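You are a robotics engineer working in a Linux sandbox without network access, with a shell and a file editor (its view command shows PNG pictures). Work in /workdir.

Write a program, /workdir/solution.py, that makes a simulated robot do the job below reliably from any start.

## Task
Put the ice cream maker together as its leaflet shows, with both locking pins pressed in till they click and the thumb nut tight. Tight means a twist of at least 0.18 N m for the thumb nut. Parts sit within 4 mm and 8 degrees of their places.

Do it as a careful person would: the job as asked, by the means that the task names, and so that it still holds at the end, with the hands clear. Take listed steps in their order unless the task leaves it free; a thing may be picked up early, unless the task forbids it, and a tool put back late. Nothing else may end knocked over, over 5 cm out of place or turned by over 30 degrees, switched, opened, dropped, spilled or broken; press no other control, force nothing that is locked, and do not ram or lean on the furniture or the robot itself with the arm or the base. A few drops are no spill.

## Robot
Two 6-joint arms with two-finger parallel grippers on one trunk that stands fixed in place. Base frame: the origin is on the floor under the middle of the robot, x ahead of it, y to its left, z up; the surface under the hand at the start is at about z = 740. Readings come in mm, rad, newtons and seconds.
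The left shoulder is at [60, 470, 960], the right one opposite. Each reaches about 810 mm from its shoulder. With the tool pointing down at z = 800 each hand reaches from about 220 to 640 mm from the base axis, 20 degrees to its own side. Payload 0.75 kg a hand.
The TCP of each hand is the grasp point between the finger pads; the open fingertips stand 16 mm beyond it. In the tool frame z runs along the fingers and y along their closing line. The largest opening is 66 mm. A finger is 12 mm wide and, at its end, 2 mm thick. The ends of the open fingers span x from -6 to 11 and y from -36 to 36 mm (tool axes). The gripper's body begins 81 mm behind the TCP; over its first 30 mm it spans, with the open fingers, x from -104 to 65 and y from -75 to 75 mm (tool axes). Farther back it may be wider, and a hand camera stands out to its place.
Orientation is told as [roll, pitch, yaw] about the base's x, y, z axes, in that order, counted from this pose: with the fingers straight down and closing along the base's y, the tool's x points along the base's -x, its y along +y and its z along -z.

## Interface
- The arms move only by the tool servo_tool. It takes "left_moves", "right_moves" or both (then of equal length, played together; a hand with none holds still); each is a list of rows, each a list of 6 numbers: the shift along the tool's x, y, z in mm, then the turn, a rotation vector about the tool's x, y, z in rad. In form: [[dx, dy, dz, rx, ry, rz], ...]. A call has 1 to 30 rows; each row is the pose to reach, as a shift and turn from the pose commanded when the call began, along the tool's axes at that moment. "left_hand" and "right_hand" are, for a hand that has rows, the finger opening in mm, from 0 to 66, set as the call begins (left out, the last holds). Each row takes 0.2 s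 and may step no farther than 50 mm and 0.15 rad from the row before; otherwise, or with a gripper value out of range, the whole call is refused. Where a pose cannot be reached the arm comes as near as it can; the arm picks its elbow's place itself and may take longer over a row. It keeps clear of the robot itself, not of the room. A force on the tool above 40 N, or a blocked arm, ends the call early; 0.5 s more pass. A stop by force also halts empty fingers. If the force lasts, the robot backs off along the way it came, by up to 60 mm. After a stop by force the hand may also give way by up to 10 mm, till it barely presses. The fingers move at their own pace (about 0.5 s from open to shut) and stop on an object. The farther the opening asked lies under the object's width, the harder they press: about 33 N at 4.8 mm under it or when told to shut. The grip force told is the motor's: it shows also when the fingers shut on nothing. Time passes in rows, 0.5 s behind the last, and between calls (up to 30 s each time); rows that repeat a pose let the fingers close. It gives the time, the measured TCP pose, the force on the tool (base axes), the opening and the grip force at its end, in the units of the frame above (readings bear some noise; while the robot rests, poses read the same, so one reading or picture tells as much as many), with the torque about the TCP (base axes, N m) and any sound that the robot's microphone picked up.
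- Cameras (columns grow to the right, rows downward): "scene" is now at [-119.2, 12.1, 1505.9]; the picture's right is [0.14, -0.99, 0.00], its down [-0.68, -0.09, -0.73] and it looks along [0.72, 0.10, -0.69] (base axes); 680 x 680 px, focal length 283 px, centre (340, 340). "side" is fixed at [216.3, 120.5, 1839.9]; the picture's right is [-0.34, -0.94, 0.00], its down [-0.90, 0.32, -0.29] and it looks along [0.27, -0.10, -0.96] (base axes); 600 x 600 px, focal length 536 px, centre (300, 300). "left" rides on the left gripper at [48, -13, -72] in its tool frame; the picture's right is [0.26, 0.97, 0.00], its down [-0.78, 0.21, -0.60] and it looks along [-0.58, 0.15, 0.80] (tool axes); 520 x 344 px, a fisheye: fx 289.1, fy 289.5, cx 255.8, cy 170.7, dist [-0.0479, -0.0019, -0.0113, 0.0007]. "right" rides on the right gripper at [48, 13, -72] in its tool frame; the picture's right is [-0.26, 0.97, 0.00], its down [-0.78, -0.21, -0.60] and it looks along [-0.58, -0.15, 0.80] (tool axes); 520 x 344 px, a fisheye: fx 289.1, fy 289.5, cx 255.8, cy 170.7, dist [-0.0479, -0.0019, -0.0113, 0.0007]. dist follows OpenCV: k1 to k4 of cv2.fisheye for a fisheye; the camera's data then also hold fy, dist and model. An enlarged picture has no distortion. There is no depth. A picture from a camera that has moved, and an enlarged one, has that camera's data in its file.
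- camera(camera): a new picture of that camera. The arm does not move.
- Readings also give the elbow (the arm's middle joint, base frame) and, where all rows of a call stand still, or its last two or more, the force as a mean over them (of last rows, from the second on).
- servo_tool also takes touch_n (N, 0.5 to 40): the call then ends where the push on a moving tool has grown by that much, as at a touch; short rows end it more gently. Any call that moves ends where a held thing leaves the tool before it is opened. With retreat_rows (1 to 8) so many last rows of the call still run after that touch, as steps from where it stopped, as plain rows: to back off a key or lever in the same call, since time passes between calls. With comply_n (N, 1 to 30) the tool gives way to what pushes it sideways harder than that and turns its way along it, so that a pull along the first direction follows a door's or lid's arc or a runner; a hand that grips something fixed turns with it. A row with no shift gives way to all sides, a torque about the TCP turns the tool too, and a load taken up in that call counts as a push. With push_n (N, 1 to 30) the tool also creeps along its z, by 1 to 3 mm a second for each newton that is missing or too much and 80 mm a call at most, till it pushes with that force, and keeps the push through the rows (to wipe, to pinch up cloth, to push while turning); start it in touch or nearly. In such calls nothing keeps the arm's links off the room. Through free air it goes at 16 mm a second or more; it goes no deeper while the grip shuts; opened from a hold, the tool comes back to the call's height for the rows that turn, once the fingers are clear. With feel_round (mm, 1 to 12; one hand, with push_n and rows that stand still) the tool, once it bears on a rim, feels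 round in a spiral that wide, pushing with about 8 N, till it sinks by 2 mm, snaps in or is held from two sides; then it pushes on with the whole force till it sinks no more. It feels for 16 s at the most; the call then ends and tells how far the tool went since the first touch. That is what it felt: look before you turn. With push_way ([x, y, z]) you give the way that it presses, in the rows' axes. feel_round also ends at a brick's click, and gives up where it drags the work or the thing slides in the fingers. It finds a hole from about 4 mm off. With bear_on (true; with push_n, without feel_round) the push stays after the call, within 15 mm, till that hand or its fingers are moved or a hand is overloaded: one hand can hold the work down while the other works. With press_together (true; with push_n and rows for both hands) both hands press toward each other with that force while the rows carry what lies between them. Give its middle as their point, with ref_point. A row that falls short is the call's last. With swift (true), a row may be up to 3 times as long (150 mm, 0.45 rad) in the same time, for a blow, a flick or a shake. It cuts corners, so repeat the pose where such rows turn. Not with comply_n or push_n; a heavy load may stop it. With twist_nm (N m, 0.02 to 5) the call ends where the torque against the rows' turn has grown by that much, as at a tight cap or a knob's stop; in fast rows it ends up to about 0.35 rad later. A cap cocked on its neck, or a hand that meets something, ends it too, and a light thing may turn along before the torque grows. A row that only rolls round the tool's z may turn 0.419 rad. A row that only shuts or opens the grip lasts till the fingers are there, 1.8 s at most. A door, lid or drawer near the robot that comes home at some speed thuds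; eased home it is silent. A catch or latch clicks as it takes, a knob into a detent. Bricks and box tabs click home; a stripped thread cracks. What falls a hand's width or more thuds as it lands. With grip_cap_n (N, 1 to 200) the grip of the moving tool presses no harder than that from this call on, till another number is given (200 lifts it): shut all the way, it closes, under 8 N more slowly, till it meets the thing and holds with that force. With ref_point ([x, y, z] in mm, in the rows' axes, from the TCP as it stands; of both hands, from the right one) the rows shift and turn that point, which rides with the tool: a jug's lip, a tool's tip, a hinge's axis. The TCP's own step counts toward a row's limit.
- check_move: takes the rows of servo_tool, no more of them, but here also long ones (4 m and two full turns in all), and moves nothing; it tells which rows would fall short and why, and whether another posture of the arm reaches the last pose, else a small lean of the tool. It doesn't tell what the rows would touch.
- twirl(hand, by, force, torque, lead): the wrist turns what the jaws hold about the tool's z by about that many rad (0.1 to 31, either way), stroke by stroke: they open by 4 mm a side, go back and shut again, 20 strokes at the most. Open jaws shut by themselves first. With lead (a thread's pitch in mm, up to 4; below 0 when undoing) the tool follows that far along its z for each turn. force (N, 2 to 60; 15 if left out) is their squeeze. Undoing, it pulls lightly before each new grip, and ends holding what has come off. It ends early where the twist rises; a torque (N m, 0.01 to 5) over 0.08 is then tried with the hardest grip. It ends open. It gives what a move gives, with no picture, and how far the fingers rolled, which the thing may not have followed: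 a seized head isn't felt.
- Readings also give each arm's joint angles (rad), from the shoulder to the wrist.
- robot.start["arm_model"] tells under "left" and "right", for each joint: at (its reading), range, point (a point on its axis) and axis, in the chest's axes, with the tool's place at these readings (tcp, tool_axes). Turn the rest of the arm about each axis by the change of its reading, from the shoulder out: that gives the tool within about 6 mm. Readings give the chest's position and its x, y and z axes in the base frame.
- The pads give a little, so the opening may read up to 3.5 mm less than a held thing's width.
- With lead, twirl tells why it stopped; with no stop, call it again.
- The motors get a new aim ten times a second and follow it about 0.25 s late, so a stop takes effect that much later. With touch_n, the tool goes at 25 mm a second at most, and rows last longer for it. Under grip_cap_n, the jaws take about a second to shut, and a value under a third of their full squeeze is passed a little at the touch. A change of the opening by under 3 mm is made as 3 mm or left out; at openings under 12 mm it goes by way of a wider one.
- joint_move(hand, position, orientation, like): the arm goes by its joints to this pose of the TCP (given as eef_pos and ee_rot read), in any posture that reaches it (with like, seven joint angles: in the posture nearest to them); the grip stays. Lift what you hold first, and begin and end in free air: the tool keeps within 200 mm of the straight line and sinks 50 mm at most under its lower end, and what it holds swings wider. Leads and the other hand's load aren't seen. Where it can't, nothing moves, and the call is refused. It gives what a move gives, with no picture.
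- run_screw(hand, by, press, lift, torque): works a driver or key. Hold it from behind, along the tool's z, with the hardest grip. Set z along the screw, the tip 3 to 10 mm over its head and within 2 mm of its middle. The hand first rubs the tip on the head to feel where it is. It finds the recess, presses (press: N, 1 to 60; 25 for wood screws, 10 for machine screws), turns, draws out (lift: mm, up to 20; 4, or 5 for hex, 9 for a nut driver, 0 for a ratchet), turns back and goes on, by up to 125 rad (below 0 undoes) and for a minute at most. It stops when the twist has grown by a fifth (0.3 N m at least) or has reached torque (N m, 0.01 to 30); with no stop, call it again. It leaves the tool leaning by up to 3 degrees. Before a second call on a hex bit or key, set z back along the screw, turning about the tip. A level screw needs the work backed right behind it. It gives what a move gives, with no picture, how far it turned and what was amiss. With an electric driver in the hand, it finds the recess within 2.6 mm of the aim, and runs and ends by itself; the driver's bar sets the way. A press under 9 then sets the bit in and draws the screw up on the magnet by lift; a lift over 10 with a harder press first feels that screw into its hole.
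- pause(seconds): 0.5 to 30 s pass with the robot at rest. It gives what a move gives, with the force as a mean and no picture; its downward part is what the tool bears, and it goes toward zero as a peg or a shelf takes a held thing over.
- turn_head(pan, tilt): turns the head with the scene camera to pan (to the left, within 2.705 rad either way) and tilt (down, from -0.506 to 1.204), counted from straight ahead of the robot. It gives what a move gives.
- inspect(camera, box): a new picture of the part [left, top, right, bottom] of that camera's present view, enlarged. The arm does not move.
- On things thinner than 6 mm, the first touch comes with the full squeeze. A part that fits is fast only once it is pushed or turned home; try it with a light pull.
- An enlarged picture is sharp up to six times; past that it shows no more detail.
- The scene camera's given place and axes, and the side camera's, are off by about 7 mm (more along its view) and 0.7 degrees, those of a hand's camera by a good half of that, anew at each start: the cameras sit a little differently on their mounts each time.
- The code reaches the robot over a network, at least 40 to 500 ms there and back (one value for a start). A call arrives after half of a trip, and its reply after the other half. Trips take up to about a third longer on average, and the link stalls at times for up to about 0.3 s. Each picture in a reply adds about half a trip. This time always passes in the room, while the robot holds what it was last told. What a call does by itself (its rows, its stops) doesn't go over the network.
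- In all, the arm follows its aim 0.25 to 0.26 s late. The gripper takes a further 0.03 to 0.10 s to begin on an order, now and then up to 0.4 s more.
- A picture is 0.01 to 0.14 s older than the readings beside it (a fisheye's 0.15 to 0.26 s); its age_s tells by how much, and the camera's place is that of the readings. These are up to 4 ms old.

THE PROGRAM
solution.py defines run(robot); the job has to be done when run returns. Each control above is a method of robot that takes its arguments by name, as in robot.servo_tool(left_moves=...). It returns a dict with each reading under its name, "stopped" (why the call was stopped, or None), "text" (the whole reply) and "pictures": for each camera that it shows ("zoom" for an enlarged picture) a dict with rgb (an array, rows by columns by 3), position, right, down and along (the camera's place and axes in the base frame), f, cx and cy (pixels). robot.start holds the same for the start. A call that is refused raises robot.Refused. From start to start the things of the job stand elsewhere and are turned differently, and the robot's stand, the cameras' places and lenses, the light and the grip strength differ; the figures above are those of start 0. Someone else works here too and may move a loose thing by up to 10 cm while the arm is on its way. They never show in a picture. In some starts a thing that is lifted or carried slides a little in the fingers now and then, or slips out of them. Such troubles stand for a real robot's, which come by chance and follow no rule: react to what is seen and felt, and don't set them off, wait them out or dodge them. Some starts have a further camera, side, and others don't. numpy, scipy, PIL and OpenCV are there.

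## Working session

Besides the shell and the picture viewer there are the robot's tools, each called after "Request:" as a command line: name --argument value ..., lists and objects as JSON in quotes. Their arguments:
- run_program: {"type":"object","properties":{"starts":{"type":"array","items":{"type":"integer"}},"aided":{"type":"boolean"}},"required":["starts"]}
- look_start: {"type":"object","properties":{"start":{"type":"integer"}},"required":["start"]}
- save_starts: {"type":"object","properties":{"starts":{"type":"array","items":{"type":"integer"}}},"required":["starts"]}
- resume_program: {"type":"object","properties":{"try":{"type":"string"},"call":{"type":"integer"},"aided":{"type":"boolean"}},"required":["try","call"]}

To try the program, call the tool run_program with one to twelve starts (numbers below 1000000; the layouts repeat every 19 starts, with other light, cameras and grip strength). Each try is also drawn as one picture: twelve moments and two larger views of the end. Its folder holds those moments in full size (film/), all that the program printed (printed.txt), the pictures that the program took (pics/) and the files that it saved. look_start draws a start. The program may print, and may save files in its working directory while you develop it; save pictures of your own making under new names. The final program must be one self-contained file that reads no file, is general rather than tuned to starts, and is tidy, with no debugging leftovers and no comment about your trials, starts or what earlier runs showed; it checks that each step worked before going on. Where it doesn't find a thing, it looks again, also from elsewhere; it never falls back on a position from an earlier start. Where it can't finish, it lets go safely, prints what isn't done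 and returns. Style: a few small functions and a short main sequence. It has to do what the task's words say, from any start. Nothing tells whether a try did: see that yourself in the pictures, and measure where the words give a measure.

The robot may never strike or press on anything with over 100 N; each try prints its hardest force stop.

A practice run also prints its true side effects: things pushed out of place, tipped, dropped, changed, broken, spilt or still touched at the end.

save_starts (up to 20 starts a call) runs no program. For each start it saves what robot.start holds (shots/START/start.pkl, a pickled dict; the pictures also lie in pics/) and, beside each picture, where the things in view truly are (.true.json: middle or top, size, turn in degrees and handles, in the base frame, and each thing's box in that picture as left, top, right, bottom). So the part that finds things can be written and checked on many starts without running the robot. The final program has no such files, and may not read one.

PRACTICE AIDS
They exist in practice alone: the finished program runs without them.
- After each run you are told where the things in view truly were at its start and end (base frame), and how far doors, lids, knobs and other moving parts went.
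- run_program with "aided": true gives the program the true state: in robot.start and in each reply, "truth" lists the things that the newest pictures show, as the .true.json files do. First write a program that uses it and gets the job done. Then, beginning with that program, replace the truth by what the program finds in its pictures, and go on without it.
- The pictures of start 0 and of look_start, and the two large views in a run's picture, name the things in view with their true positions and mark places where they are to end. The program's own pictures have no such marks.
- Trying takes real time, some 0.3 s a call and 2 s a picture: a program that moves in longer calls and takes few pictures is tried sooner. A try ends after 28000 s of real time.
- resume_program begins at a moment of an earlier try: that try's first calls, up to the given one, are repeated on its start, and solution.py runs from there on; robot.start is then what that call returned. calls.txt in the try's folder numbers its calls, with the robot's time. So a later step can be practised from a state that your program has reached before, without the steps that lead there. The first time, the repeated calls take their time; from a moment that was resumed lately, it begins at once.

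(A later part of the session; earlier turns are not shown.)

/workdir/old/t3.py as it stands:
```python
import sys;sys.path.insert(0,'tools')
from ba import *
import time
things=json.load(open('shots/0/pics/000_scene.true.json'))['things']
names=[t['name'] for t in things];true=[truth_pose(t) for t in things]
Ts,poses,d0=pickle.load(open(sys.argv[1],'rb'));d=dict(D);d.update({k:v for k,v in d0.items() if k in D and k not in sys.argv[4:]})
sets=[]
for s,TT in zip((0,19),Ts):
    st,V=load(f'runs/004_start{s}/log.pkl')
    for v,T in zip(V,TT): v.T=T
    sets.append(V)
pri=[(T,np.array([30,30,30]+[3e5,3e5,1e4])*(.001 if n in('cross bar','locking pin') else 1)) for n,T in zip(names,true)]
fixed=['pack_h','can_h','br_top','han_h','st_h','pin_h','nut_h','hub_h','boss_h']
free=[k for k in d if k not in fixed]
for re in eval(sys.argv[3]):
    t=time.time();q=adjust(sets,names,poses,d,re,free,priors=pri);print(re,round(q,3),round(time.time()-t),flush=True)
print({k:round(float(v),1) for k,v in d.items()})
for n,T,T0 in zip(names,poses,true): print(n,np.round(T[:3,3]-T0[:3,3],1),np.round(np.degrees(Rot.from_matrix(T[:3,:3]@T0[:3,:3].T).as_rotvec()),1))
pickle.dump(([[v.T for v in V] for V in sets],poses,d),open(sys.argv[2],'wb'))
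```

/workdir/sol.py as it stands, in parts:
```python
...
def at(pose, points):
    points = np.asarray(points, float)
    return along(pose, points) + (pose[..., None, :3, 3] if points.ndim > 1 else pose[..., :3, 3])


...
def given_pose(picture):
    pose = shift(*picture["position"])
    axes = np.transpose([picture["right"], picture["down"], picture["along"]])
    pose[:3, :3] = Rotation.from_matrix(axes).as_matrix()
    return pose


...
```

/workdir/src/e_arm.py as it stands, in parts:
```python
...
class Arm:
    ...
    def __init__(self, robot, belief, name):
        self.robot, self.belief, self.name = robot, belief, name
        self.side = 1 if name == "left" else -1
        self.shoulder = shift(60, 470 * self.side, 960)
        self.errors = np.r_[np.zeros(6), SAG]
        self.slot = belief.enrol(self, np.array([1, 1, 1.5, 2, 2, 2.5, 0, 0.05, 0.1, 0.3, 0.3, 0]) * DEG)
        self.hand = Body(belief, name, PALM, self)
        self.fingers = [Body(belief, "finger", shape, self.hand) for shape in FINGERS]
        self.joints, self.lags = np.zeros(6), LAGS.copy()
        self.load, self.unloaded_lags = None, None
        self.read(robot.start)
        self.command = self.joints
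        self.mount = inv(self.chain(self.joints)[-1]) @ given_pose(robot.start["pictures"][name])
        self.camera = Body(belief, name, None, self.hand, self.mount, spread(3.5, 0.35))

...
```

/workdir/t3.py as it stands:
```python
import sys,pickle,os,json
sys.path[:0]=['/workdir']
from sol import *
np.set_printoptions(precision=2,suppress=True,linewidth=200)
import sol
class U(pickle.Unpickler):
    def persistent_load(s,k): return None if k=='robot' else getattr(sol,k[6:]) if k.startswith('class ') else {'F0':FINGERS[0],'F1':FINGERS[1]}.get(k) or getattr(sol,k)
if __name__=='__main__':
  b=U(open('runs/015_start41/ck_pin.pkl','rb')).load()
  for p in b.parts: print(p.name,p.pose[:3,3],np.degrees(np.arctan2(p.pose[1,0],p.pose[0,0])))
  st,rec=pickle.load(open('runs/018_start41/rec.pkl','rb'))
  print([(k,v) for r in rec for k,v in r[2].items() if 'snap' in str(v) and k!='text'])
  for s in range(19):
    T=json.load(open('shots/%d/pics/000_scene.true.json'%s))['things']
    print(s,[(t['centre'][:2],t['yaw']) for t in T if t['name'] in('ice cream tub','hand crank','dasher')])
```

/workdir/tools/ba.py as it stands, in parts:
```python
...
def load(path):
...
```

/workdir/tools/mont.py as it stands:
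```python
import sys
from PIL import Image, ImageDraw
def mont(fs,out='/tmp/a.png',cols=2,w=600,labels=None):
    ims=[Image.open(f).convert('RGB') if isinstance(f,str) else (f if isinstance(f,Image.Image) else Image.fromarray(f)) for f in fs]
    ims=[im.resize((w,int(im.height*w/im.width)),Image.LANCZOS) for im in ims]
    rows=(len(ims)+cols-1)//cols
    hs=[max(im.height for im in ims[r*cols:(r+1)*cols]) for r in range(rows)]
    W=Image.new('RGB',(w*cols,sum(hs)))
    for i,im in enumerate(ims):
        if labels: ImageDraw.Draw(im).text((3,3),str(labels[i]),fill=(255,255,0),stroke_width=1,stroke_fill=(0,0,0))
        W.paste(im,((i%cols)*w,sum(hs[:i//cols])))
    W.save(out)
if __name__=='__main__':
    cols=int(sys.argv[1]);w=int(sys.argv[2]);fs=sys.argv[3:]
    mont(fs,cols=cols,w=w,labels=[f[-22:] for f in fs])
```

View /tmp/b.png

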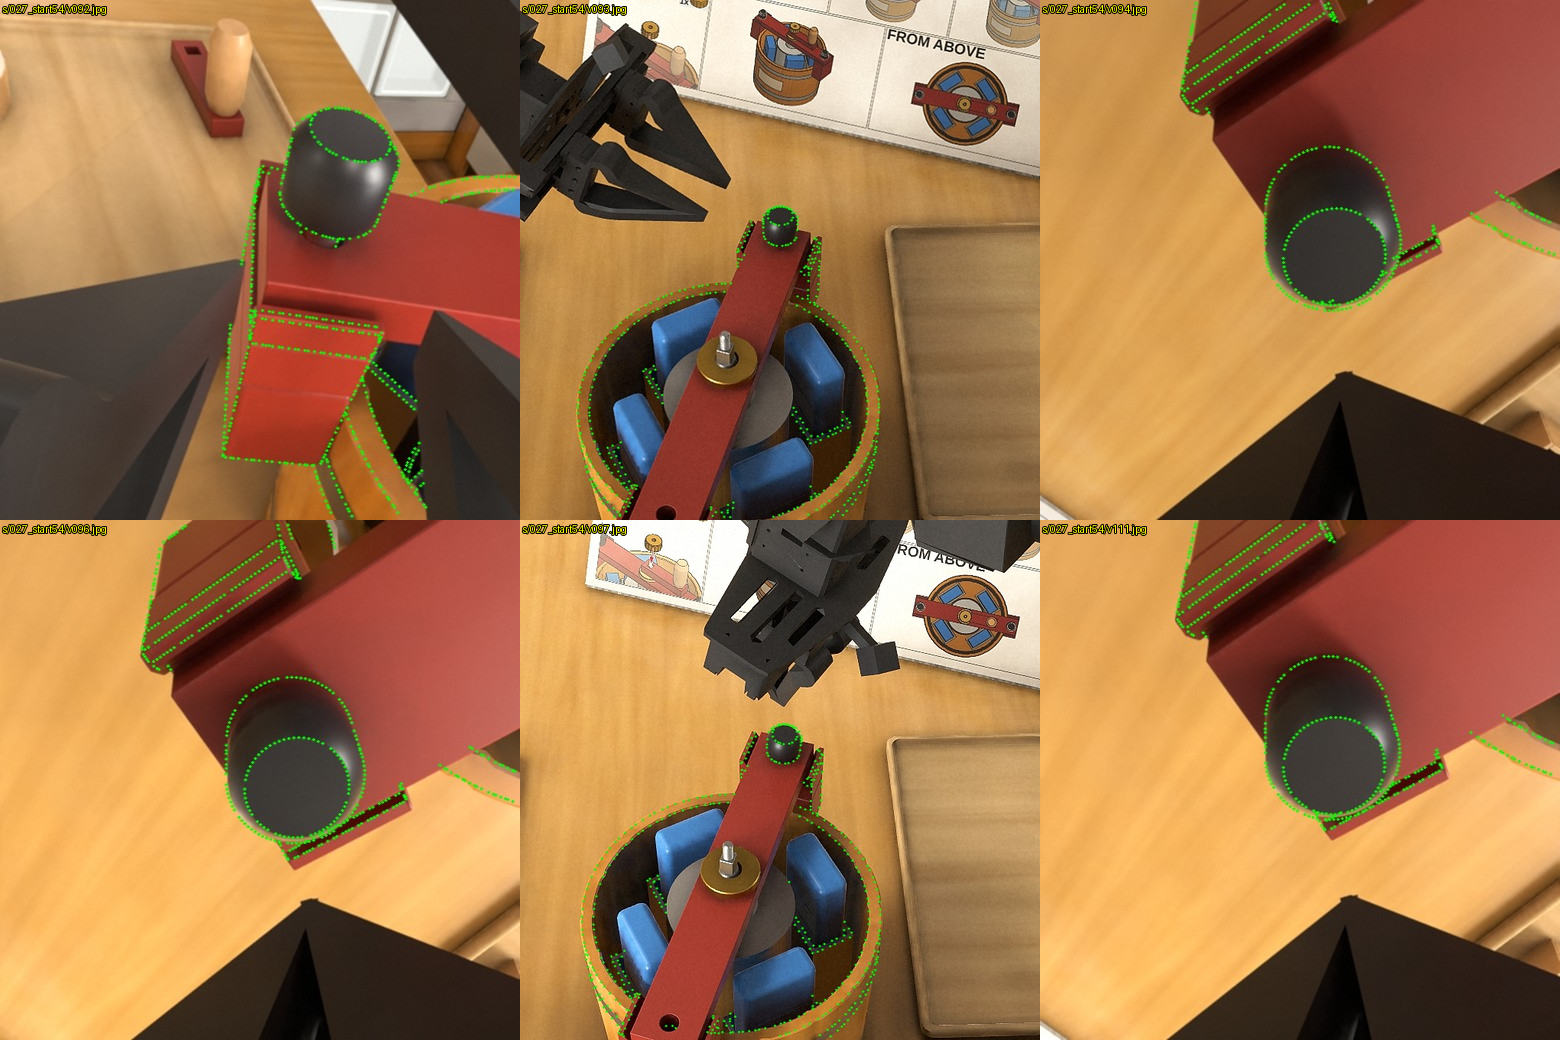

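View /tmp/a.png

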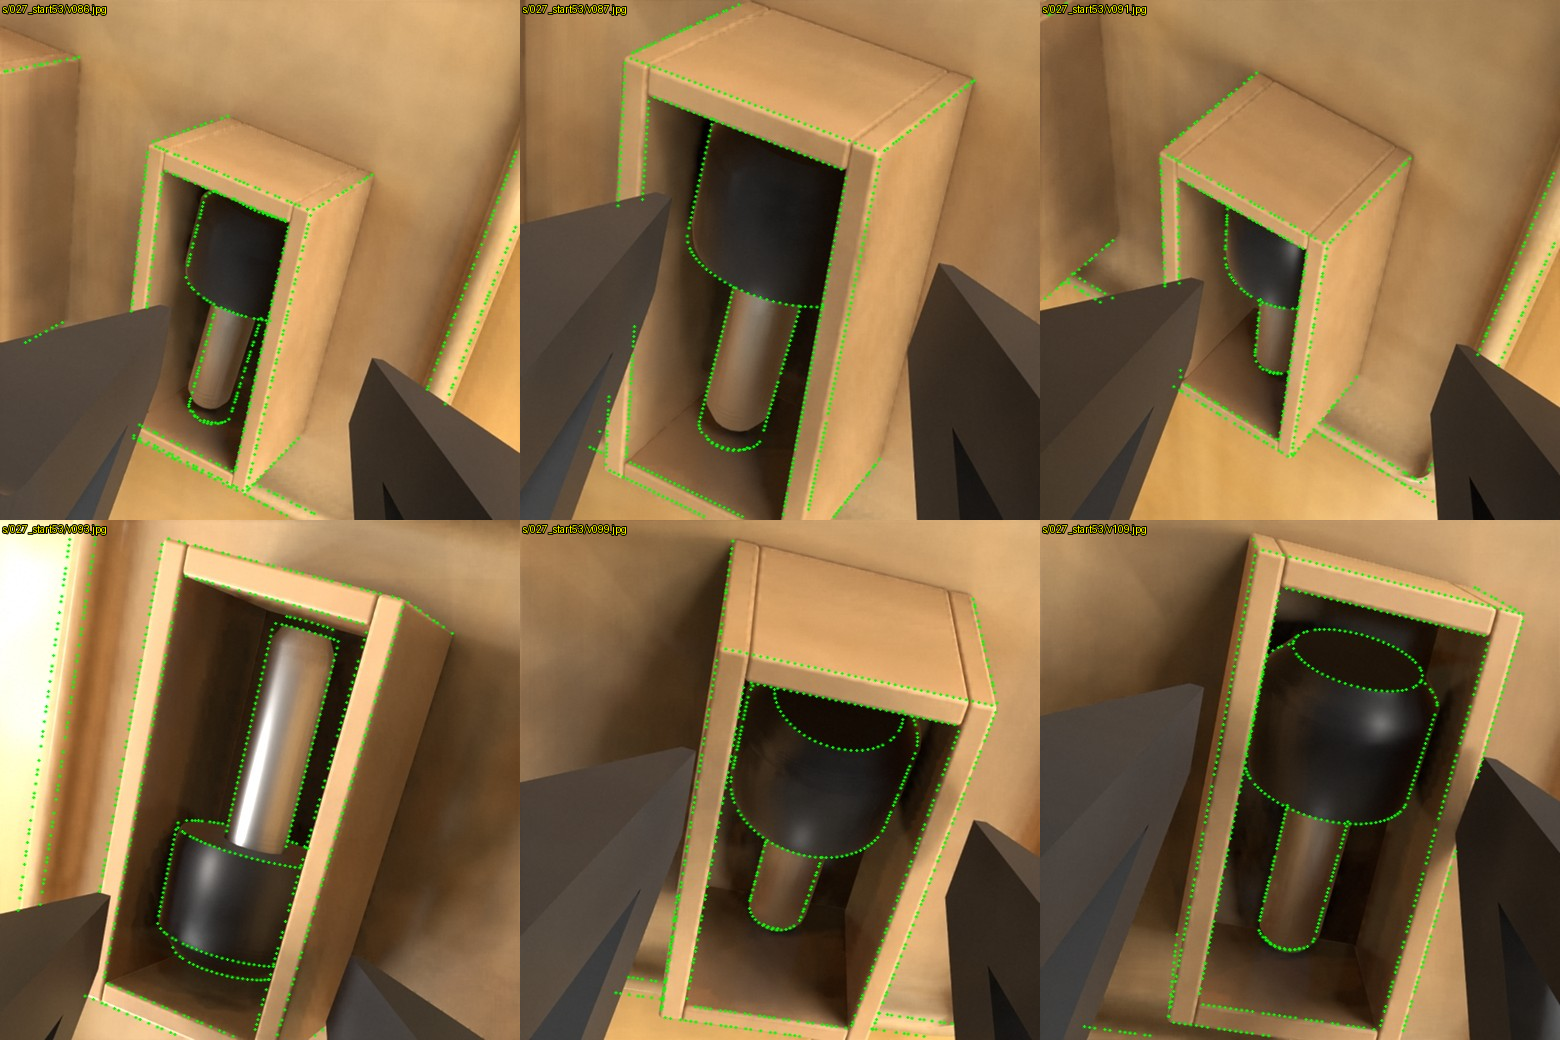

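```bash
cd /workdir && grep -E "detect" runs/027_start61/log.txt | cut -c1-150; awk '/CHECKPOINT 8_/{f=1} f' runs/027_start61/log.txt | grep -v "tray 0\|tub 0" | cut -c1-170 | head -150
```

```text
[3 4 6] detect tub 1 0.63 [512.  66. 828.] tilt 0 0.4s
[6 11 20] detect tray 1 0.43 [466. 364. 758.] tilt 0 1.3s
[14 34 52] detect cross bar 4 3.45 [378. 360. 766.] tilt 1 1.5s
[14 34 55] detect ice pack 4 3.76 [442. 316. 806.] tilt 0 2.3s
[14 34 57] detect ice pack 4 3.86 [462. 470. 810.] tilt 0 2.2s
[14 34 60] detect ice pack 4 3.03 [646. 383. 802.] tilt 0 2.8s
[14 34 65] detect ice pack 4 2.25 [549. 272. 810.] tilt 0 4.4s
[14 34 78] detect thumb nut 4 0.37 [508. 151. 754.] tilt 68 12.8s
[14 34 82] detect locking pin 4 2.04 [496. 338. 755.] tilt 92 3.4s
[14 34 99] detect locking pin 4 1.41 [552. 334. 760.] tilt 12 17.0s
[17 68 134] detect tray 1 0.58 [ 426. -228.  754.] tilt 0 0.8s
[25 92 166] detect can 4 2.70 [ 486. -181.  804.] tilt 0 1.7s
[25 92 168] detect lid 4 2.92 [ 361. -172.  758.] tilt 0 1.9s
[25 92 170] detect crank 4 3.14 [ 412. -285.  776.] tilt 0 1.4s
[25 92 173] detect dasher 4 1.89 [ 634. -271.  828.] tilt 0 2.4s
[397 791 1569] detect locking pin 3 1.37 [548. 330. 755.] tilt 69 1.2s
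[429 861 1682] detect locking pin 3 1.28 [547. 338. 756.] tilt 88 1.4s
[304 590 1135] CHECKPOINT 8_304 call 304
[304 590 1137] plan left locking pin [481. 353. 754.] cost 15.68 w 20.40 30.40 pitch 70 q [-0.5  0.8  1.4  0.4  1.2  0.1] [-0.7  0.5  1.8 -1.9  0.8  2.4] 2.1s
[304 590 1144] plan left locking pin [551. 336. 747.] cost 1.81 w 20.40 30.40 pitch 0 q [-0.4  0.9  1.2  0.2  1.3  0.9] [-1.3  0.6  1.2  0.   1.4  0.2] 7.1s
[305 605 1165]   move left 18 [554. 312. 836.] err [-1.2  1.1 -1.3] w 30.40
[306 605 1166]   pic 86 left f806 locking pin 0.31 [-0.  0. -0.  0.  0. -0.]
[306 605 1166] Trouble: the locking pin is not where it was
[306 605 1166] CHECKPOINT trouble_306 call 306
[307 608 1169]   move left 1 [555. 310. 839.] err [ 0.2 -0.9  2.9] w 40.50
[308 610 1172]   move left 5 [556. 297. 882.] err [-0.9 -1.4 -5.7] w 40.50
[309 615 1179]   move left 18 [ 298.  558. 1088.] err [-1.5 -2.   8.6] w 40.50
[314 617 1187] CHECKPOINT 8_314 call 314
[314 617 1190] plan left locking pin [481. 353. 754.] cost 15.98 w 20.40 30.40 pitch 60 q [-0.5  0.9  1.1  0.3  1.5 -2.9] [-0.6  0.6  1.5 -1.3  1.  -1.2] 3.5s
[314 617 1192] plan left locking pin [481. 353. 754.] cost 2.47 w 8 18 pitch 80 q [-0.3  0.7  1.5  0.   1.1  0.6] [-0.5  0.6  1.7  0.3  0.9  2. ] 1.2s
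[315 627 1209]   move left 16 [499. 341. 811.] err [-0.4 -0.7 -4.1] w 17.40
[316 627 1212]   pic 90 left f898 locking pin 0.75 [ 0.8 -2.2  2.3  0.5  1.  -0. ]
[317 630 1216]   move left 2 [494. 341. 787.] err [-0.7 -0.1 -2.4] w 17.40
[318 630 1217]   pic 91 left f1199 locking pin 0.79 [ 0.2  0.3  0.2  0.3 -0.2  0. ]
[319 633 1221]   move left 3 [490. 342. 766.] err [-0.9 -0.3 -1.6] w 17.40
[320 634 1223]   move left 1 [492. 343. 768.] err [1.  0.6 0.4] w 17.40
[321 636 1227] grip left 0 7.10 33.10 [6.6, -1.7, 1.9]
[322 638 1233]   move left 5 [491. 344. 812.] err [-1.6  1.  -4.3] w 7.10
[322 638 1233] PUT ASIDE locking pin
[323 643 1246]   move left 18 [469. 299. 811.] err [ 0.2 -0.7 -0.6] w 7.10
[324 645 1251]   move left 3 [469. 301. 790.] err [-0.7  1.4  2.1] w 7.10
[325 647 1255]   move left 3 [471. 300. 768.] err [ 0.8 -0.4  3.8] w 7.10
[326 648 1258]   move left 1 [472. 299. 767.] err [ 1.9 -0.7  5.3] w 7.10
[326 648 1258] SINK locking pin (-4, 4) False [-1.5  0.7 -1.4 -0.3  0.2  0.2]
[327 650 1261]   move left 1 [472. 299. 767.] err [ 0.3 -0.   0.2] w 17.00
[328 652 1266]   move left 5 [466. 290. 812.] err [-1.2  0.3 -3.3] w 17.00
[328 652 1274] plan left locking pin [480. 309. 756.] cost 3.76 w 20.40 30.40 pitch 60 q [-0.6  0.5  2.   1.   0.6 -1.9] [-0.6  0.6  1.6 -1.3  0.9 -1.2] 8.7s
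[330 669 1299]   move left 31 [428. 280. 811.] err [ 1.1 -0.1  0.6] w 30.00
[331 669 1300]   pic 92 left f920 locking pin 0.79 [-4.9  0.4  0.7  2.5  0.4  0. ]
[331 669 1311] plan left locking pin [482. 305. 755.] cost 3.69 w 20.40 30.40 pitch 60 q [-0.6  0.5  2.   0.9  0.6 -1.8] [-0.6  0.6  1.6 -1.3  0.9 -1.2] 10.4s
[332 682 1328]   move left 3 [431. 276. 813.] err [ 1.  -1.2  1.4] w 30.00
[333 682 1330]   pic 93 left f936 locking pin 0.79 [ 0.1 -0.   0.2 -0.  -0.4  0. ]
[334 684 1334]   move left 3 [441. 284. 788.] err [-1.   1.6  0.2] w 30.00
[335 684 1335]   pic 94 left f1230 tray 1.00 [ 0.8  1.  -0.1 -0.  -0.  -0.2]
[335 684 1335]   pic 94 left f1230 locking pin 0.83 [ 0.3  0.1  0.6 -0.  -0.5  0. ]
[336 687 1340]   move left 4 [450. 288. 768.] err [-0.1  0.6  0.2] w 30.00
[337 689 1343] grip left 0 19.50 33.00 [-1.0, 1.0, -0.6]
[338 691 1348]   move left 5 [450. 290. 817.] err [-0.2  1.2 -0.2] w 19.50
[339 696 1359]   move left 19 [412.  34. 956.] err [ 1.1  0.4 -2.6] w 19.50
[341 696 1363]   pic 95 left f543 locking pin 0.67 [ 0.3 -0.4 -1.2  0.   0.6 -0. ]
[341 696 1363]   pic 96 scene f1729 locking pin 0.89 [-0.2 -1.3  0.1 -2.6  0.4 -0. ]
[341 696 1363] LOOK locking pin [-2.4 -1.8 46.5 -2.9  1.4 -0.5] base [ 311.6    7.4  740.     0.2   -0.1 -171.6] hand [ 26.9  -1.  -26.2 -49.3 -47.8  79.6]
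[342 701 1371]   move left 2 [409.  33. 941.] err [-1.9 -0.1 -0.8] w 19.50
[344 701 1374]   pic 97 left f542 locking pin 0.68 [ 0.   1.  -0.1  1.7  0.2  0. ]
[344 701 1374]   pic 98 scene f1714 locking pin 0.81 [-0.4 -0.3  0.7 -0.4 -0.1  0. ]
[344 701 1374] LOOK locking pin [ 3.2  2.  33.5  1.2  0.2 -0.5] base [ 311.8    7.4  739.9    0.2   -0.2 -171.5] hand [ 26.1  -1.1 -27.2 -48.3 -46.6  80. ]
[345 704 1379]   move left 1 [412.  34. 941.] err [0.8 0.5 0.6] w 19.50
[346 705 1383]   move left 1 [410.  34. 941.] err [-0.9  0.1  1.2] w 19.50
[347 707 1386]   move left 1 [412.  33. 941.] err [ 0.4 -0.8  1.1] w 19.50
[348 708 1388]   move left 1 [409.  33. 939.] err [-2.  -0.1 -0.9] w 19.50
[349 710 1390]   move left 1 [411.  34. 940.] err [ 0.1  0.6 -0.1] w 19.50
[349 710 1390] AIM locking pin (30.7, 0.8) [-0.1 -0.6 30.6  0.   0.1 -0.1]
[350 711 1393]   move left 1 [410.  33. 936.] err [-0.9  0.1 -1. ] w 19.50
[351 712 1395]   move left 1 [411.  33. 935.] err [-0.3 -0.4  0.8] w 19.50
[352 714 1398]   move left 1 [411.  33. 931.] err [-0.  -0.5  0.3] w 19.50
[352 714 1398] SINK locking pin (22.7,) True [-0.1  0.6 21.9  0.2  0.1 -0. ]
[353 715 1402]   move left 1 [411.  33. 928.] err [-0.6 -0.3 -0.2] w 19.50
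[354 716 1406]   move left 1 [410.  34. 928.] err [-1.   0.1  0. ] w 19.50
[355 718 1409]   move left 1 [411.  33. 929.] err [ 0.1 -0.8  0.6] w 19.50
[356 719 1413]   move left 1 [411.  33. 929.] err [-0.7 -0.2  0.4] w 19.50
[357 721 1416]   move left 1 [410.  34. 928.] err [-1.1  0.1 -0.1] w 19.50
[357 721 1416] AIM locking pin (19, 0.6) [ 1.1  0.1 18.9  0.   0.  -0.1]
[358 722 1420]   move left 1 [412.  33. 925.] err [ 0.4 -0.3 -0.3] w 19.50
[359 724 1424]   move left 1 [410.  34. 922.] err [-1.3  0.4 -0.2] w 19.50
[360 725 1428]   move left 1 [411.  33. 921.] err [-0.1 -0.1  1.7] w 19.50
[361 726 1433]   move left 1 [411.  33. 920.] err [-0.3 -0.1  3.6] w 19.50
[361 726 1433] SINK locking pin (10.7,) True [ 0.2  0.4 10.5  0.4  0.2  0.1]
[362 728 1438]   move left 2 [411.  33. 919.] err [-0.1 -0.4  5. ] w 19.50
[363 729 1442]   move left 1 [411.  33. 919.] err [-0.2 -0.3  3.1] w 19.50
[364 731 1446]   move left 1 [411.  33. 919.] err [ 0.2 -0.9  5.5] w 19.50
[364 731 1446] SINK locking pin (-4, 4) False [-0.5  1.1  9.4  0.4  0.2  0.1]
[365 732 1449]   move left 1 [411.  33. 918.] err [-0.6  0.3 -0.6] w 29.40
[366 735 1452]   move left 5 [414.  78. 938.] err [-2.   1.5 -4.2] w 29.40
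[368 735 1455]   pic 99 left f691 locking pin 0.71 [ 0.1  0.7  1.9  1.2 -1.1 -0.1]
[368 735 1456]   pic 100 scene f1729 locking pin 0.77 [-0.4 -0.6  0.9 -0.2  0.  -0. ]
[368 735 1456] LOOK locking pin [ 0.1  1.5 12.2  1.5 -0.9 -0.1] base [ 311.6    7.3  739.9    0.2   -0.2 -171.6] hand 
[368 735 1456] SEATED locking pin [ 0.1  1.5 12.2  1.5 -0.9 -0.1]
[368 735 1456] plan left locking pin [410.  21. 886.] cost 3.26 w 0 0 pitch 15 q [-0.9  0.6  1.1 -0.   1.2  0. ] [-0.9  0.6  1.1  0.   1.2 -0. ] 0.0s
[368 735 1456] plan right locking pin [410.  21. 886.] cost 4.29 w 0 0 pitch 15 q [ 1.   0.8  0.6 -0.   1.4  0. ] [ 1.   0.8  0.8 -0.   1.3  0. ] 0.0s
[370 744 1467]   move left 27 [411.  18. 969.] err [-2.3 -0.1  1.7] w 0.00
[372 744 1470]   pic 101 left f718 locking pin 0.65 [-0.3 -0.9 -0.8 -0.1  0.8  0.2]
[372 744 1471]   pic 102 scene f1729 locking pin 0.75 [-0.3  0.2  0.2 -0.1  0.  -0.1]
[372 744 1471] LOOK locking pin [-0.6  1.4 12.3  1.3 -0.1  0.1] base [ 311.5    7.4  739.9    0.2   -0.2 -171.6] hand 
[373 748 1476]   move left 3 [413.  19. 950.] err [-0.9  0.9 -3.6] w 0.00
[374 750 1478]   move left 1 [414.  18. 951.] err [ 0.  -0.2 -2.5] w 0.00
[375 751 1479]   move left 1 [414.  18. 950.] err [ 0.4 -0.2  1.1] w 0.00
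[376 752 1481]   move left 1 [414.  18. 948.] err [ 0.6 -0.3 -0.1] w 0.00
[377 754 1484]   move left 1 [413.  19. 945.] err [0.  0.3 0. ] w 0.00
[386 766 1526] TEXT servo_tool ["left joints allow a turn about the tool's z of: [2.967, -2.967]", 'heard: snap']
[387 768 1532]   move left 3 [413.  19. 954.] err [ 0.6 -0.1 -4.5] w 0.00
[388 770 1536]   move left 3 [413.  18. 966.] err [ 0.6 -0.6 -2.7] w 0.00
[390 770 1539]   pic 103 left f741 locking pin 0.54 [-0.3  0.6  0.6 -0.7 -0.7 -0. ]
[390 770 1540]   pic 104 scene f1714 locking pin 0.79 [ 0.3 -0.8  0.2  0.5  0.5  0.1]
[390 770 1540] LOOK locking pin [-0.1  0.1  0.8 -0.1 -0.1 -0. ] base [ 311.4    7.4  739.9    0.2   -0.2 -171.6] hand 
[390 770 1540] CHECKPOINT 10_390 call 390
[392 780 1551]   move left 27 [ 296.  559. 1084.] err [-4.3 -1.3  5.8] w 0.00
[394 785 1559]   move left 14 [529. 341. 981.] err [-0.3 -1.5 -3.7] w 65.70
[396 791 1567]   move left 23 [541. 349. 976.] err [ 1.3  0.3 -9.3] w 65.70
[397 791 1569] detect locking pin 3 1.37 [548. 330. 755.] tilt 69 1.2s
[397 791 1569]   pic 105 scene f1699 locking pin 0.77 [  0.1   1.4   2.2 -12.4  13.6   6.2]
[397 791 1569]   pic 106 left f339 locking pin 0.52 [ 4.7  1.9 -0.8  0.1 -1.3  0.1]
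[397 791 1569]   pic 107 left f339 locking pin 0.74 [ 0.3  0.1 -0.1 -0.1 -0.9  0.2]
[397 791 1570] plan left locking pin [530. 329. 748.] cost 10.77 w 20.40 25.40 pitch 60 q [-0.4  0.8  1.3  0.3  1.1  2.5] [-1.   0.3  2.1 -1.7  0.7 -0.9] 1.3s
[397 791 1571] plan left locking pin [530. 329. 748.] cost 8.63 w 20.40 25.40 pitch 60 q [-0.4  0.8  1.2  0.3  1.1 -0.7] [-0.7  0.6  1.9  0.9  0.7  1.3] 1.2s
[398 799 1581]   move left 12 [556. 309. 825.] err [ 0.7 -0.1  0.3] w 25.60
[399 799 1583]   pic 108 left f760 locking pin 0.60 [-0.3 -0.  -0.8 -0.5 -4.1  0.2]
[400 802 1586]   move left 3 [560. 316. 798.] err [-0.1 -0.2  1.4] w 25.60
[401 802 1588]   pic 109 left f944 locking pin 0.56 [ 0.1  0.1  0.6  0.7 -0.7  0.3]
[402 805 1593]   move left 4 [562. 323. 778.] err [ 0.6 -0.6  1.8] w 25.60
[403 807 1595]   move left 1 [561. 323. 776.] err [-0.  -0.5  0.1] w 25.60
[404 809 1600] grip left 0 4.40 33.10 [-4.4, 1.1, 2.9]
[404 809 1600] Trouble: the locking pin is not well in the hand
[404 809 1600] CHECKPOINT trouble_404 call 404
[405 810 1602]   move left 1 [562. 321. 781.] err [0.1 1.1 0.3] w 14.50
[406 812 1605]   move left 5 [561. 306. 822.] err [-1.   1.2 -6.7] w 14.50
[407 818 1611]   move left 20 [ 296.  559. 1085.] err [-4.  -1.2  5.5] w 14.50
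[412 820 1618] CHECKPOINT 10_412 call 412
[412 820 1622] plan left locking pin [529. 329. 749.] cost 5.37 w 20.40 25.40 pitch 60 q [-0.3  0.8  1.3  0.1  1.1  2.8] [-1.   0.3  2.1 -1.7  0.7 -0.9] 3.9s
[414 833 1639]   move left 31 [555. 321. 822.] err [ 0.4 -0.5 -4.8] w 25.40
[415 833 1641]   pic 113 left f737 locking pin 0.30 [-0.  0. -0. -0. -0. -0.]
[415 833 1641] Trouble: the locking pin is not where it was
[415 833 1641] CHECKPOINT trouble_415 call 415
[416 836 1646]   move left 1 [555. 320. 821.] err [-1.2  0.8 -0.3] w 35.50
[417 838 1649]   move left 5 [553. 314. 863.] err [-1.9 -0.7 -8.8] w 35.50
[419 847 1659]   move left 31 [ 296.  558. 1083.] err [-3.9 -2.3  3.3] w 35.50
[424 848 1665] CHECKPOINT 10_424 call 424
[426 854 1672]   move left 15 [506. 332. 981.] err [-1.2 -1.7 -3.7] w 65.90
[428 861 1680]   move left 24 [515. 331. 980.] err [ 1.6  2.  -5.8] w 65.90
[429 861 1682] detect locking pin 3 1.28 [547. 338. 756.] tilt 88 1.4s
[429 861 1682]   pic 117 scene f1670 locking pin 0.83 [-1.2  0.4  0.4 -3.  -5.2  0.8]
[429 861 1682]   pic 118 left f339 locking pin 0.64 [-0.   0.5 -0.4  0.3  0.2 -0. ]
[429 861 1682]   pic 119 left f339 locking pin 0.71 [-0.  -0.1  0.1  0.   0.1 -0. ]
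[429 861 1684] plan left locking pin [527. 339. 756.] cost 13.86 w 20.40 30.40 pitch 80 q [-0.2  0.9  1.1 -0.1  1.3 -0.1] [-1.7  0.6  1.9  1.7  1.3 -2.5] 2.0s
[429 861 1686] plan left locking pin [527. 339. 756.] cost 7.27 w 20.40 30.40 pitch 80 q [-0.2  0.9  1.1 -0.1  1.3 -0.1] [-0.3  0.5  1.9 -0.2  0.6 -2. ] 1.4s
[430 870 1693]   move left 13 [573. 335. 816.] err [ 2.  -1.7 -1.1] w 30.00
[431 870 1695]   pic 120 left f665 locking pin 0.64 [ 0.2 -0.4  0.1  1.4 -0.9 -0. ]
[432 874 1698]   move left 3 [568. 336. 788.] err [-0.7  0.1 -0.3] w 30.00
[433 874 1699]   pic 121 left f809 locking pin 0.69 [-0.1  0.   0.  -0.3  0.4  0. ]
[434 877 1704]   move left 4 [568. 336. 787.] err [ 3.3  0.5 20.7] w 30.00
[435 879 1707]   move left 3 [569. 335. 787.] err [ 4.5  0.3 20.5] w 30.00
[436 880 1709] TEXT servo_tool ["left joints allow a turn about the tool's z of: [3.142, -2.793]", 'stops so far: 1, the hardest at 40 N', 'stopped in row 6 (left hand): 
[436 880 1709] Trouble: the left arm stopped: stopped in row 6 (left hand): the force on the tool passed its limit at 40 N (the readings are from after the stop); the com
[436 880 1709] CHECKPOINT trouble_436 call 436
[437 882 1710]   move left 1 [574. 334. 788.] err [ 0.9 -0.3  0.2] w 39.90
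[438 884 1713]   move left 5 [580. 336. 838.] err [ 0.8  0.2 -0.3] w 39.90
[439 889 1718]   move left 18 [ 299.  562. 1080.] err [-0.9  2.6  0.5] w 39.90
[444 891 1723] CHECKPOINT 10_444 call 444
```

```bash
cd /workdir && r=runs/027_start61; python3 tools/mont.py 4 400 $r/v004.jpg $r/v005.jpg $r/v006.jpg $r/v086.jpg $r/v105.jpg $r/v106.jpg $r/v107.jpg $r/v108.jpg $r/v109.jpg $r/v113.jpg $r/v120.jpg $r/v121.jpg; cat shots/4/pics/000_scene.true.json | python3 -c "
import json,sys
for t in json.load(sys.stdin)['things']:
    if t['name'] in('locking pin','thumb nut'): print(t)"
```

```text
{'name': 'locking pin', 'centre': [559.0, 325.0, 767.0], 'size': [21.0, 21.0, 42.0], 'yaw': -97.0, 'tilt': 14, 'foot_top_z': [743.0, 791.0], 'box': [264, 299, 271, 310]}
{'name': 'locking pin', 'centre': [503.0, 333.0, 756.0], 'size': [21.0, 21.0, 42.0], 'yaw': 38.0, 'tilt': 90, 'foot_top_z': [744.0, 769.0], 'box': [256, 314, 268, 323]}
{'name': 'thumb nut', 'centre': [553.0, 211.0, 751.0], 'size': [27.0, 26.0, 17.0], 'yaw': -68.0, 'tilt': 40, 'foot_top_z': [733.0, 769.0], 'box': [296, 308, 305, 316]}
```

View /tmp/a.png

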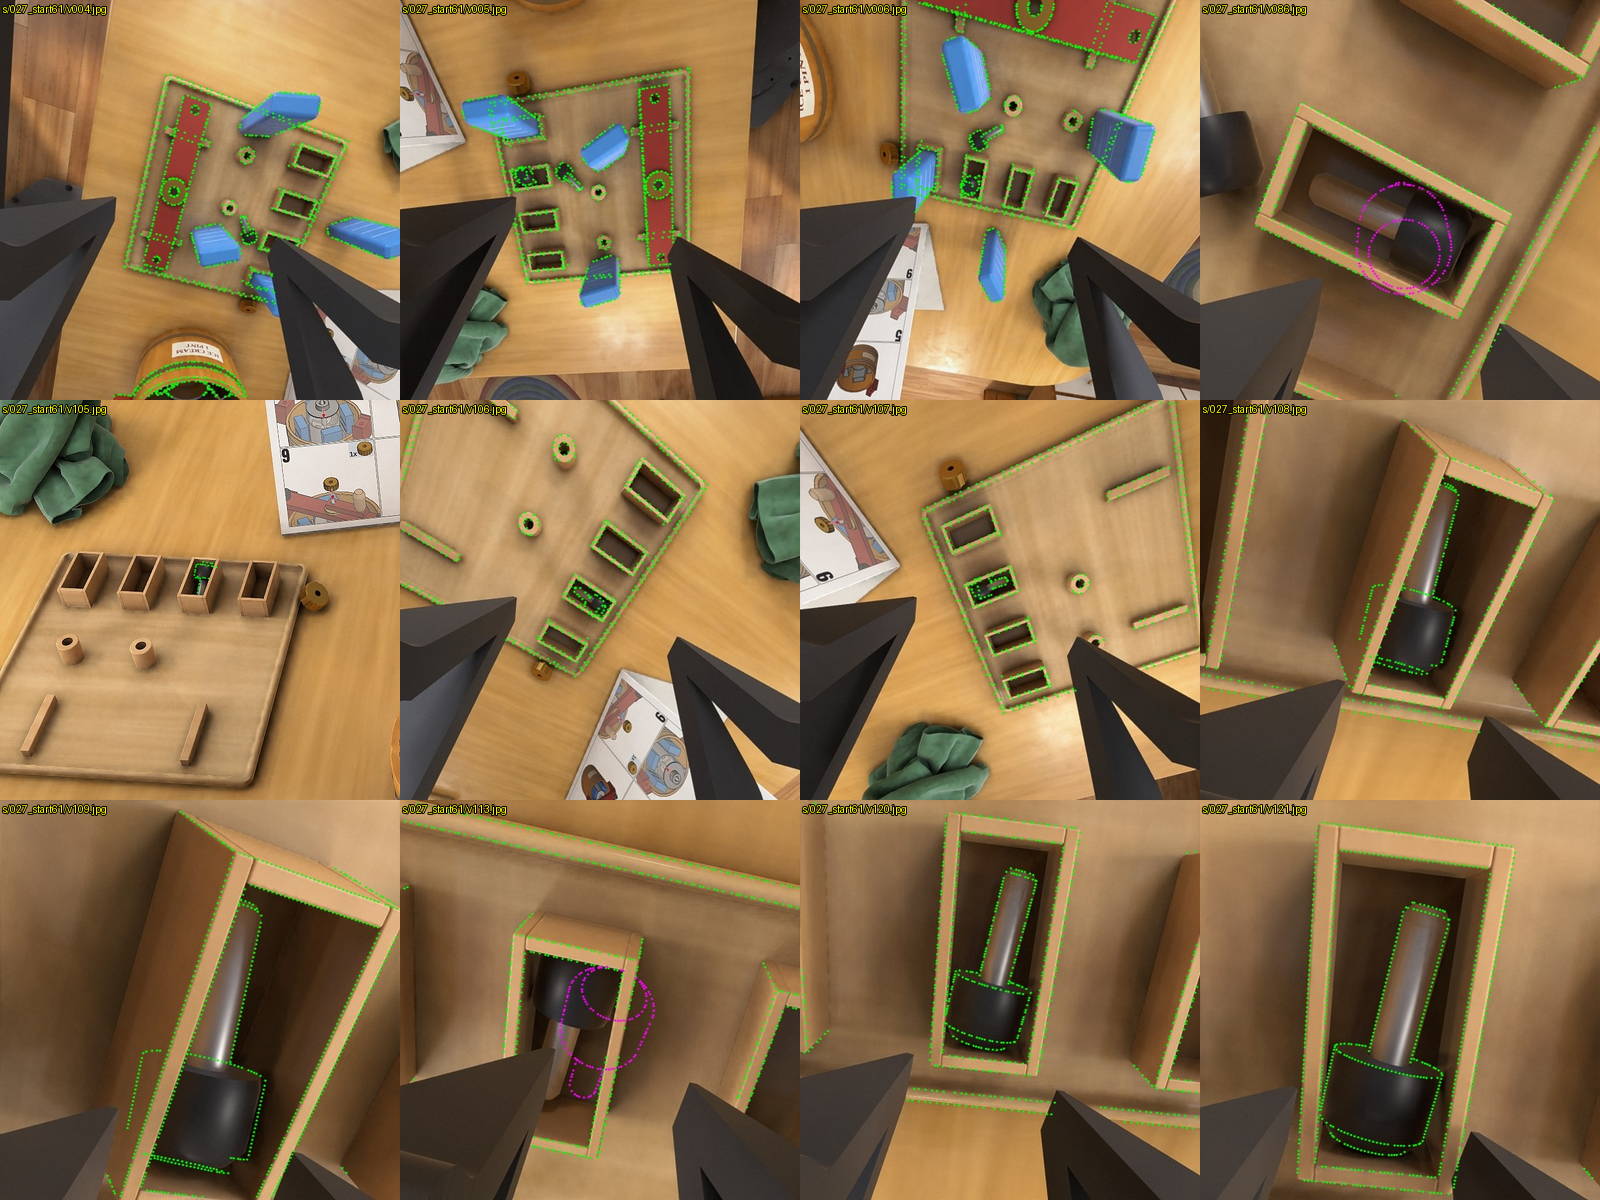

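```bash
cd /workdir && cat > t7.py <<'E'
from t3 import *
st,rec=pickle.load(open('runs/027_start61/rec.pkl','rb'))
pics=[r[2]['pictures']['zoom'] for r in rec if r[0]=='inspect']
P=np.array([559,325,765.]);out=[]
for n,p in enumerate(pics):
    q=at(inv(given_pose(p)),P)
    if q[2]<10: continue
    u=q[:2]/q[2]*p['f']+[p['cx'],p['cy']];im=cv2.imdecode(p['rgb'],1);h=int(50*p['f']/q[2])
    if 0<u[0]<im.shape[1] and 0<u[1]<im.shape[0]:
        c=cv2.getRectSubPix(im,(2*h,2*h),tuple(map(float,u)));c=cv2.resize(c,(300,300),interpolation=cv2.INTER_CUBIC)[...,::-1].copy()
        cv2.putText(c,str(n+1),(5,20),0,.7,(0,255,0),2);out.append(c)
out=out[:15];out+=[out[0]*0]*(-len(out)%5)
cv2.imwrite('/tmp/a.png',np.vstack([np.hstack(out[i:i+5]) for i in range(0,len(out),5)]))
E
python3 t7.py
```

```text
(no output)
```

View /tmp/a.png

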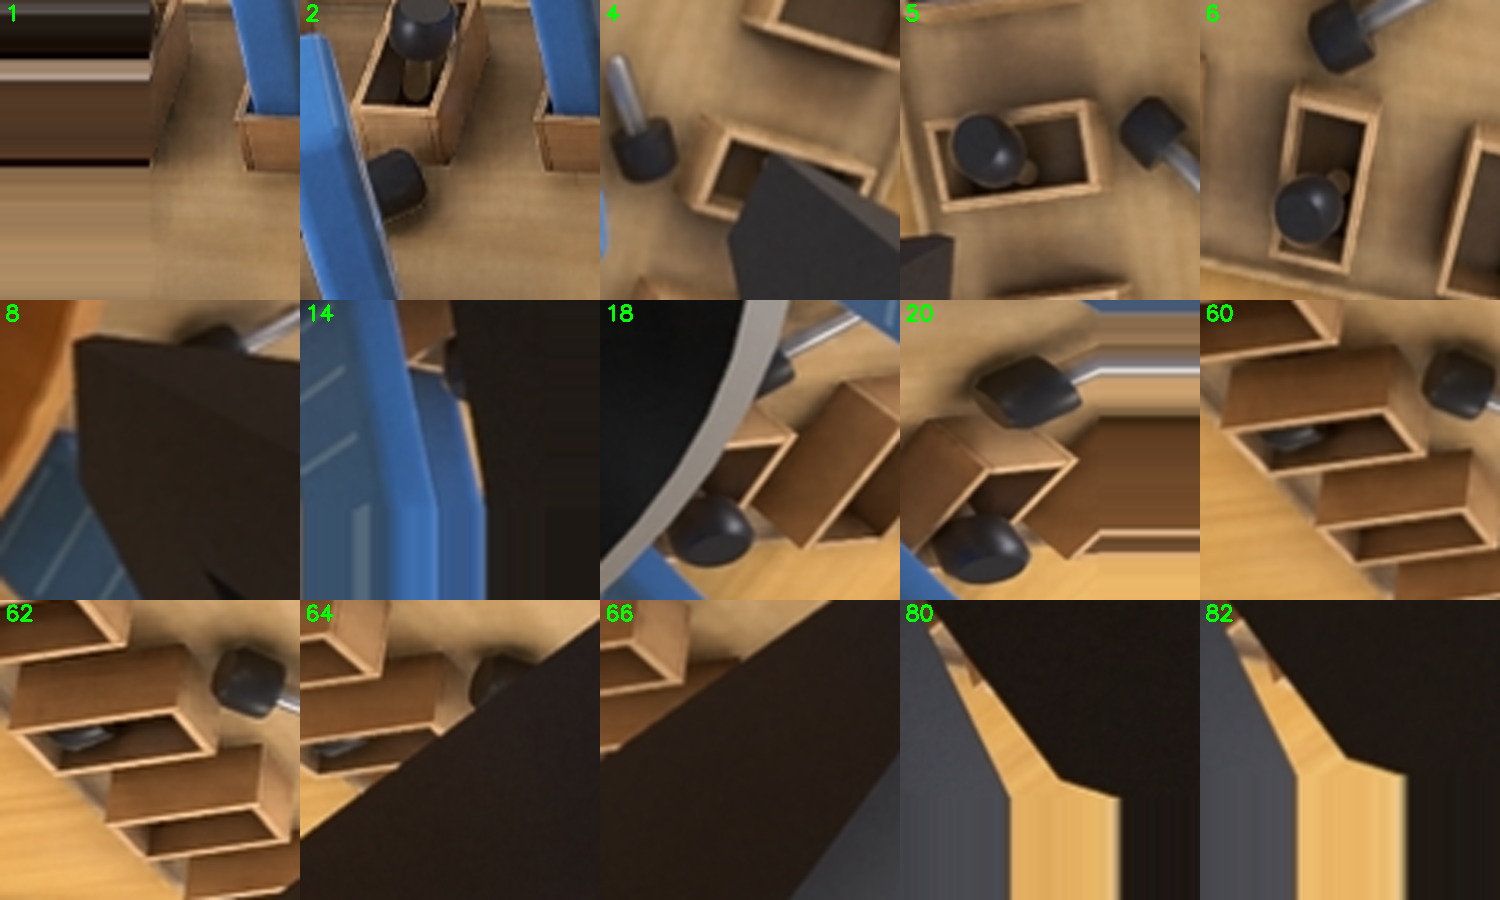

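```bash
cd /workdir && cat > t8.py <<'E'
from t3 import *
st,rec=pickle.load(open('runs/027_start56/rec.pkl','rb'))
for i in range(46,53):
    k,kw,r=rec[i];print(i+1,k,{a:(len(v) if isinstance(v,list) else v) for a,v in kw.items()},r.get('clock'),r.get('right_eef_pos'),r.get('right_ee_rot'),r.get('right_ft_force'),r.get('right_ft_torque'),r.get('right_gripper_width'),r.get('right_grip_force'))
print(np.array(rec[49][1]['right_moves'])[:8])
print(rec[49][2]['text'])
E
python3 t8.py; for s in 53 54 61; do grep -A6 -m1 "grip right 0" runs/027_start$s/log.txt | cut -c1-160; grep -m1 "LOOK can" runs/027_start$s/log.txt; done; sed -n 45,54p runs/027_start56/calls.txt | cut -c1-200
```

```text
47 servo_tool {'right_moves': 4} 167.2 [574.7, -233.6, 850.0] [-0.065, -0.138, -0.529] [13.5, 8.0, 0.5] [-0.09, 0.2, -0.02] 18.7 0.1
48 servo_tool {'right_moves': 3, 'right_hand': 0.0} 168.9 [574.6, -234.1, 850.1] [-0.066, -0.138, -0.529] [-2.7, -1.6, 0.3] [0.2, -0.22, 0.0] 2.9 28.2
49 servo_tool {'right_moves': 9} 171.6 [573.0, -234.4, 893.3] [-0.081, -0.124, -0.531] [16.9, 9.0, -1.6] [-0.16, 0.26, -0.02] 2.9 28.0
50 servo_tool {'right_moves': 20} 173.8 [546.7, -225.6, 969.3] [-0.058, -0.141, -0.506] [-18.1, -11.3, -5.5] [0.06, 0.3, -0.01] 0.0 21.8
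51 joint_move {'hand': 'left', 'position': 3, 'orientation': 3} 174.9 [548.0, -227.0, 968.8] [-0.058, -0.141, -0.51] [-17.7, -10.1, -3.7] [-0.09, 0.24, 0.02] 0.0 22.2
52 servo_tool {'right_moves': 3, 'right_hand': 0.0} 176.4 [548.3, -226.9, 968.9] [-0.056, -0.143, -0.51] [-15.0, -8.3, -3.4] [-0.07, 0.2, 0.0] 0.0 21.7
53 servo_tool {'right_moves': 4, 'right_hand': 10.0} 178.1 [551.1, -227.3, 972.6] [-0.045, -0.148, -0.518] [-9.7, -5.3, -6.5] [0.06, -0.24, 0.07] 10.1 0.0
[[  -0.52   -0.85   -5.46   -0.     -0.      0.  ]
 [  -1.22   -7.94  -33.14   -0.01   -0.01    0.01]
 [  -1.1   -16.15  -60.44   -0.02   -0.01    0.02]
 [  30.74   -6.19  -78.73   -0.03   -0.01   -0.05]
 [  60.09    1.33  -99.27   -0.04   -0.01   -0.11]
 [  89.66    6.24 -119.33   -0.06   -0.01   -0.17]
 [ 119.23    8.54 -138.86   -0.07   -0.02   -0.23]
 [ 148.58    8.29 -157.81   -0.09   -0.02   -0.29]]
clock: 173.8
left_eef_pos: [307.6, 560.7, 1085.7]
left_ee_rot: [0.036, -0.045, -0.021]
left_ft_force: [-0.2, -0.7, -0.4]
left_ft_torque: [0.02, -0.08, -0.06]
left_gripper_width: 58.4
left_grip_force: 0.1
left_joint angles: [-0.337, -0.349, 0.0, 1.843, -0.017, 1.592, -0.358]
left_elbow: [16.0, 454.9, 1261.9]
right_eef_pos: [546.7, -225.6, 969.3]
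right_ee_rot: [-0.058, -0.141, -0.506]
right_ft_force: [-18.1, -11.3, -5.5]
right_ft_torque: [0.06, 0.3, -0.01]
right_gripper_width: 0.0
right_grip_force: 21.8
right_joint angles: [0.52, 0.703, 0.0, 0.812, -0.15, 1.602, 1.023]
right_elbow: [268.1, -351.0, 1149.9]
right joints allow a turn about the tool's z of: [1.92, -4.014]
chest position: [0.1, 0.2, 960.0]
chest axes: [[1.0, 0.0, -0.0001], [0.0, 1.0, 0.0], [0.0001, 0.0, 1.0]]
head pan, tilt: [0.007, 0.888]
stopped in row 5 (right hand): the held thing left the tool; the commanded pose is now the measured one
[44 142 248] grip right 0 2.50 33.30 [-3.3, -2.3, 0.0]
[45 144 252]   move right 4 [ 503. -177.  893.] err [ -1.2  -2.1 -11. ] w 2.50
[46 150 263]   move right 18 [ 293.    6. 1003.] err [0.8 1.2 4.9] w 2.00
[48 150 266]   pic 18 right f389 tub 0.84 [-2.5 -1.3 -1.5  0.   0.1  0.1]
[48 150 266]   pic 18 right f389 can 0.96 [ 0.5 -0.2  0.3 -0.3  0.7 -0.2]
[48 150 267]   pic 19 scene f2102 tub 0.77 [ 0.9  0.7  0.2 -0.   0.  -0.1]
[48 150 267]   pic 19 scene f2102 can 0.96 [ 0.7  0.6 -0.1  0.1  0.3 -0.1]
[48 150 267] LOOK can [ -2.5  -3.1 141.7  -0.8   1.8  -0.5] base [327.5  12.4 739.7  -0.1  -0.  104.4] hand [ -16.3  -35.2 -107.9    6.4    6.1  104.5]
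[43 148 263] grip right 0 2.50 32.90 [-3.2, -2.3, 0.0]
[44 150 267]   move right 4 [ 429. -223.  898.] err [-1.9 -1.4 -7.8] w 2.50
[45 155 277]   move right 13 [ 292.  -22. 1005.] err [-1.5  1.5  4.9] w 2.50
[47 155 279]   pic 18 right f328 tub 0.64 [-2.9  0.9 -0.5  0.2  0.2  0.1]
[47 155 280]   pic 18 right f328 can 0.95 [ 2.   0.3  0.8 -0.5 -0.1  1.1]
[47 155 280]   pic 19 scene f1688 tub 0.83 [ 1.1 -0.2  0.1  0.  -0.  -0. ]
[47 155 280]   pic 19 scene f1688 can 1.00 [-0.5  2.1  1.7 -0.4  0.1 -0.1]
[47 155 280] LOOK can [  4.7  -2.3 144.1  -1.6  -0.1   1.3] base [311.5   9.2 739.7  -0.   -0.  160.8] hand [  -4.3   34.9 -109.5    0.2    0.7 -148.9]
[44 144 249] grip right 0 2.30 33.00 [-8.0, -5.4, -0.9]
[45 146 254]   move right 5 [ 471. -212.  896.] err [ -0.7   0.2 -10.3] w 2.30
[46 150 264]   move right 13 [ 317.  -25. 1002.] err [-1.2  2.1  2.4] w 2.30
[48 150 266]   pic 18 right f374 tub 0.83 [ 0.1  0.3 -1.   0.   0.3 -0.2]
[48 150 266]   pic 18 right f374 can 0.97 [ 0.5 -1.2  0.4 -0.   0.6  0.4]
[48 150 266]   pic 19 scene f1729 tub 0.81 [ 0.  -0.1  0.1 -0.  -0.1 -0. ]
[48 150 267]   pic 19 scene f1729 can 1.00 [ 0.3  0.5  0.2  0.  -0.1 -0. ]
[48 150 267] LOOK can [ -3.   -0.  139.3   0.1   1.    1.3] base [ 311.8    7.4  739.9    0.2   -0.1 -171.7] hand [ -17.    35.  -109.1   -3.6    7.6  -59.8]
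45 163.8 s servo_tool
46 165.5 s servo_tool
47 167.2 s servo_tool
48 168.9 s servo_tool
49 171.6 s servo_tool
50 173.8 s servo_tool
51 174.9 s joint_move
52 176.4 s servo_tool
53 178.1 s servo_tool
54 180.8 s servo_tool
```

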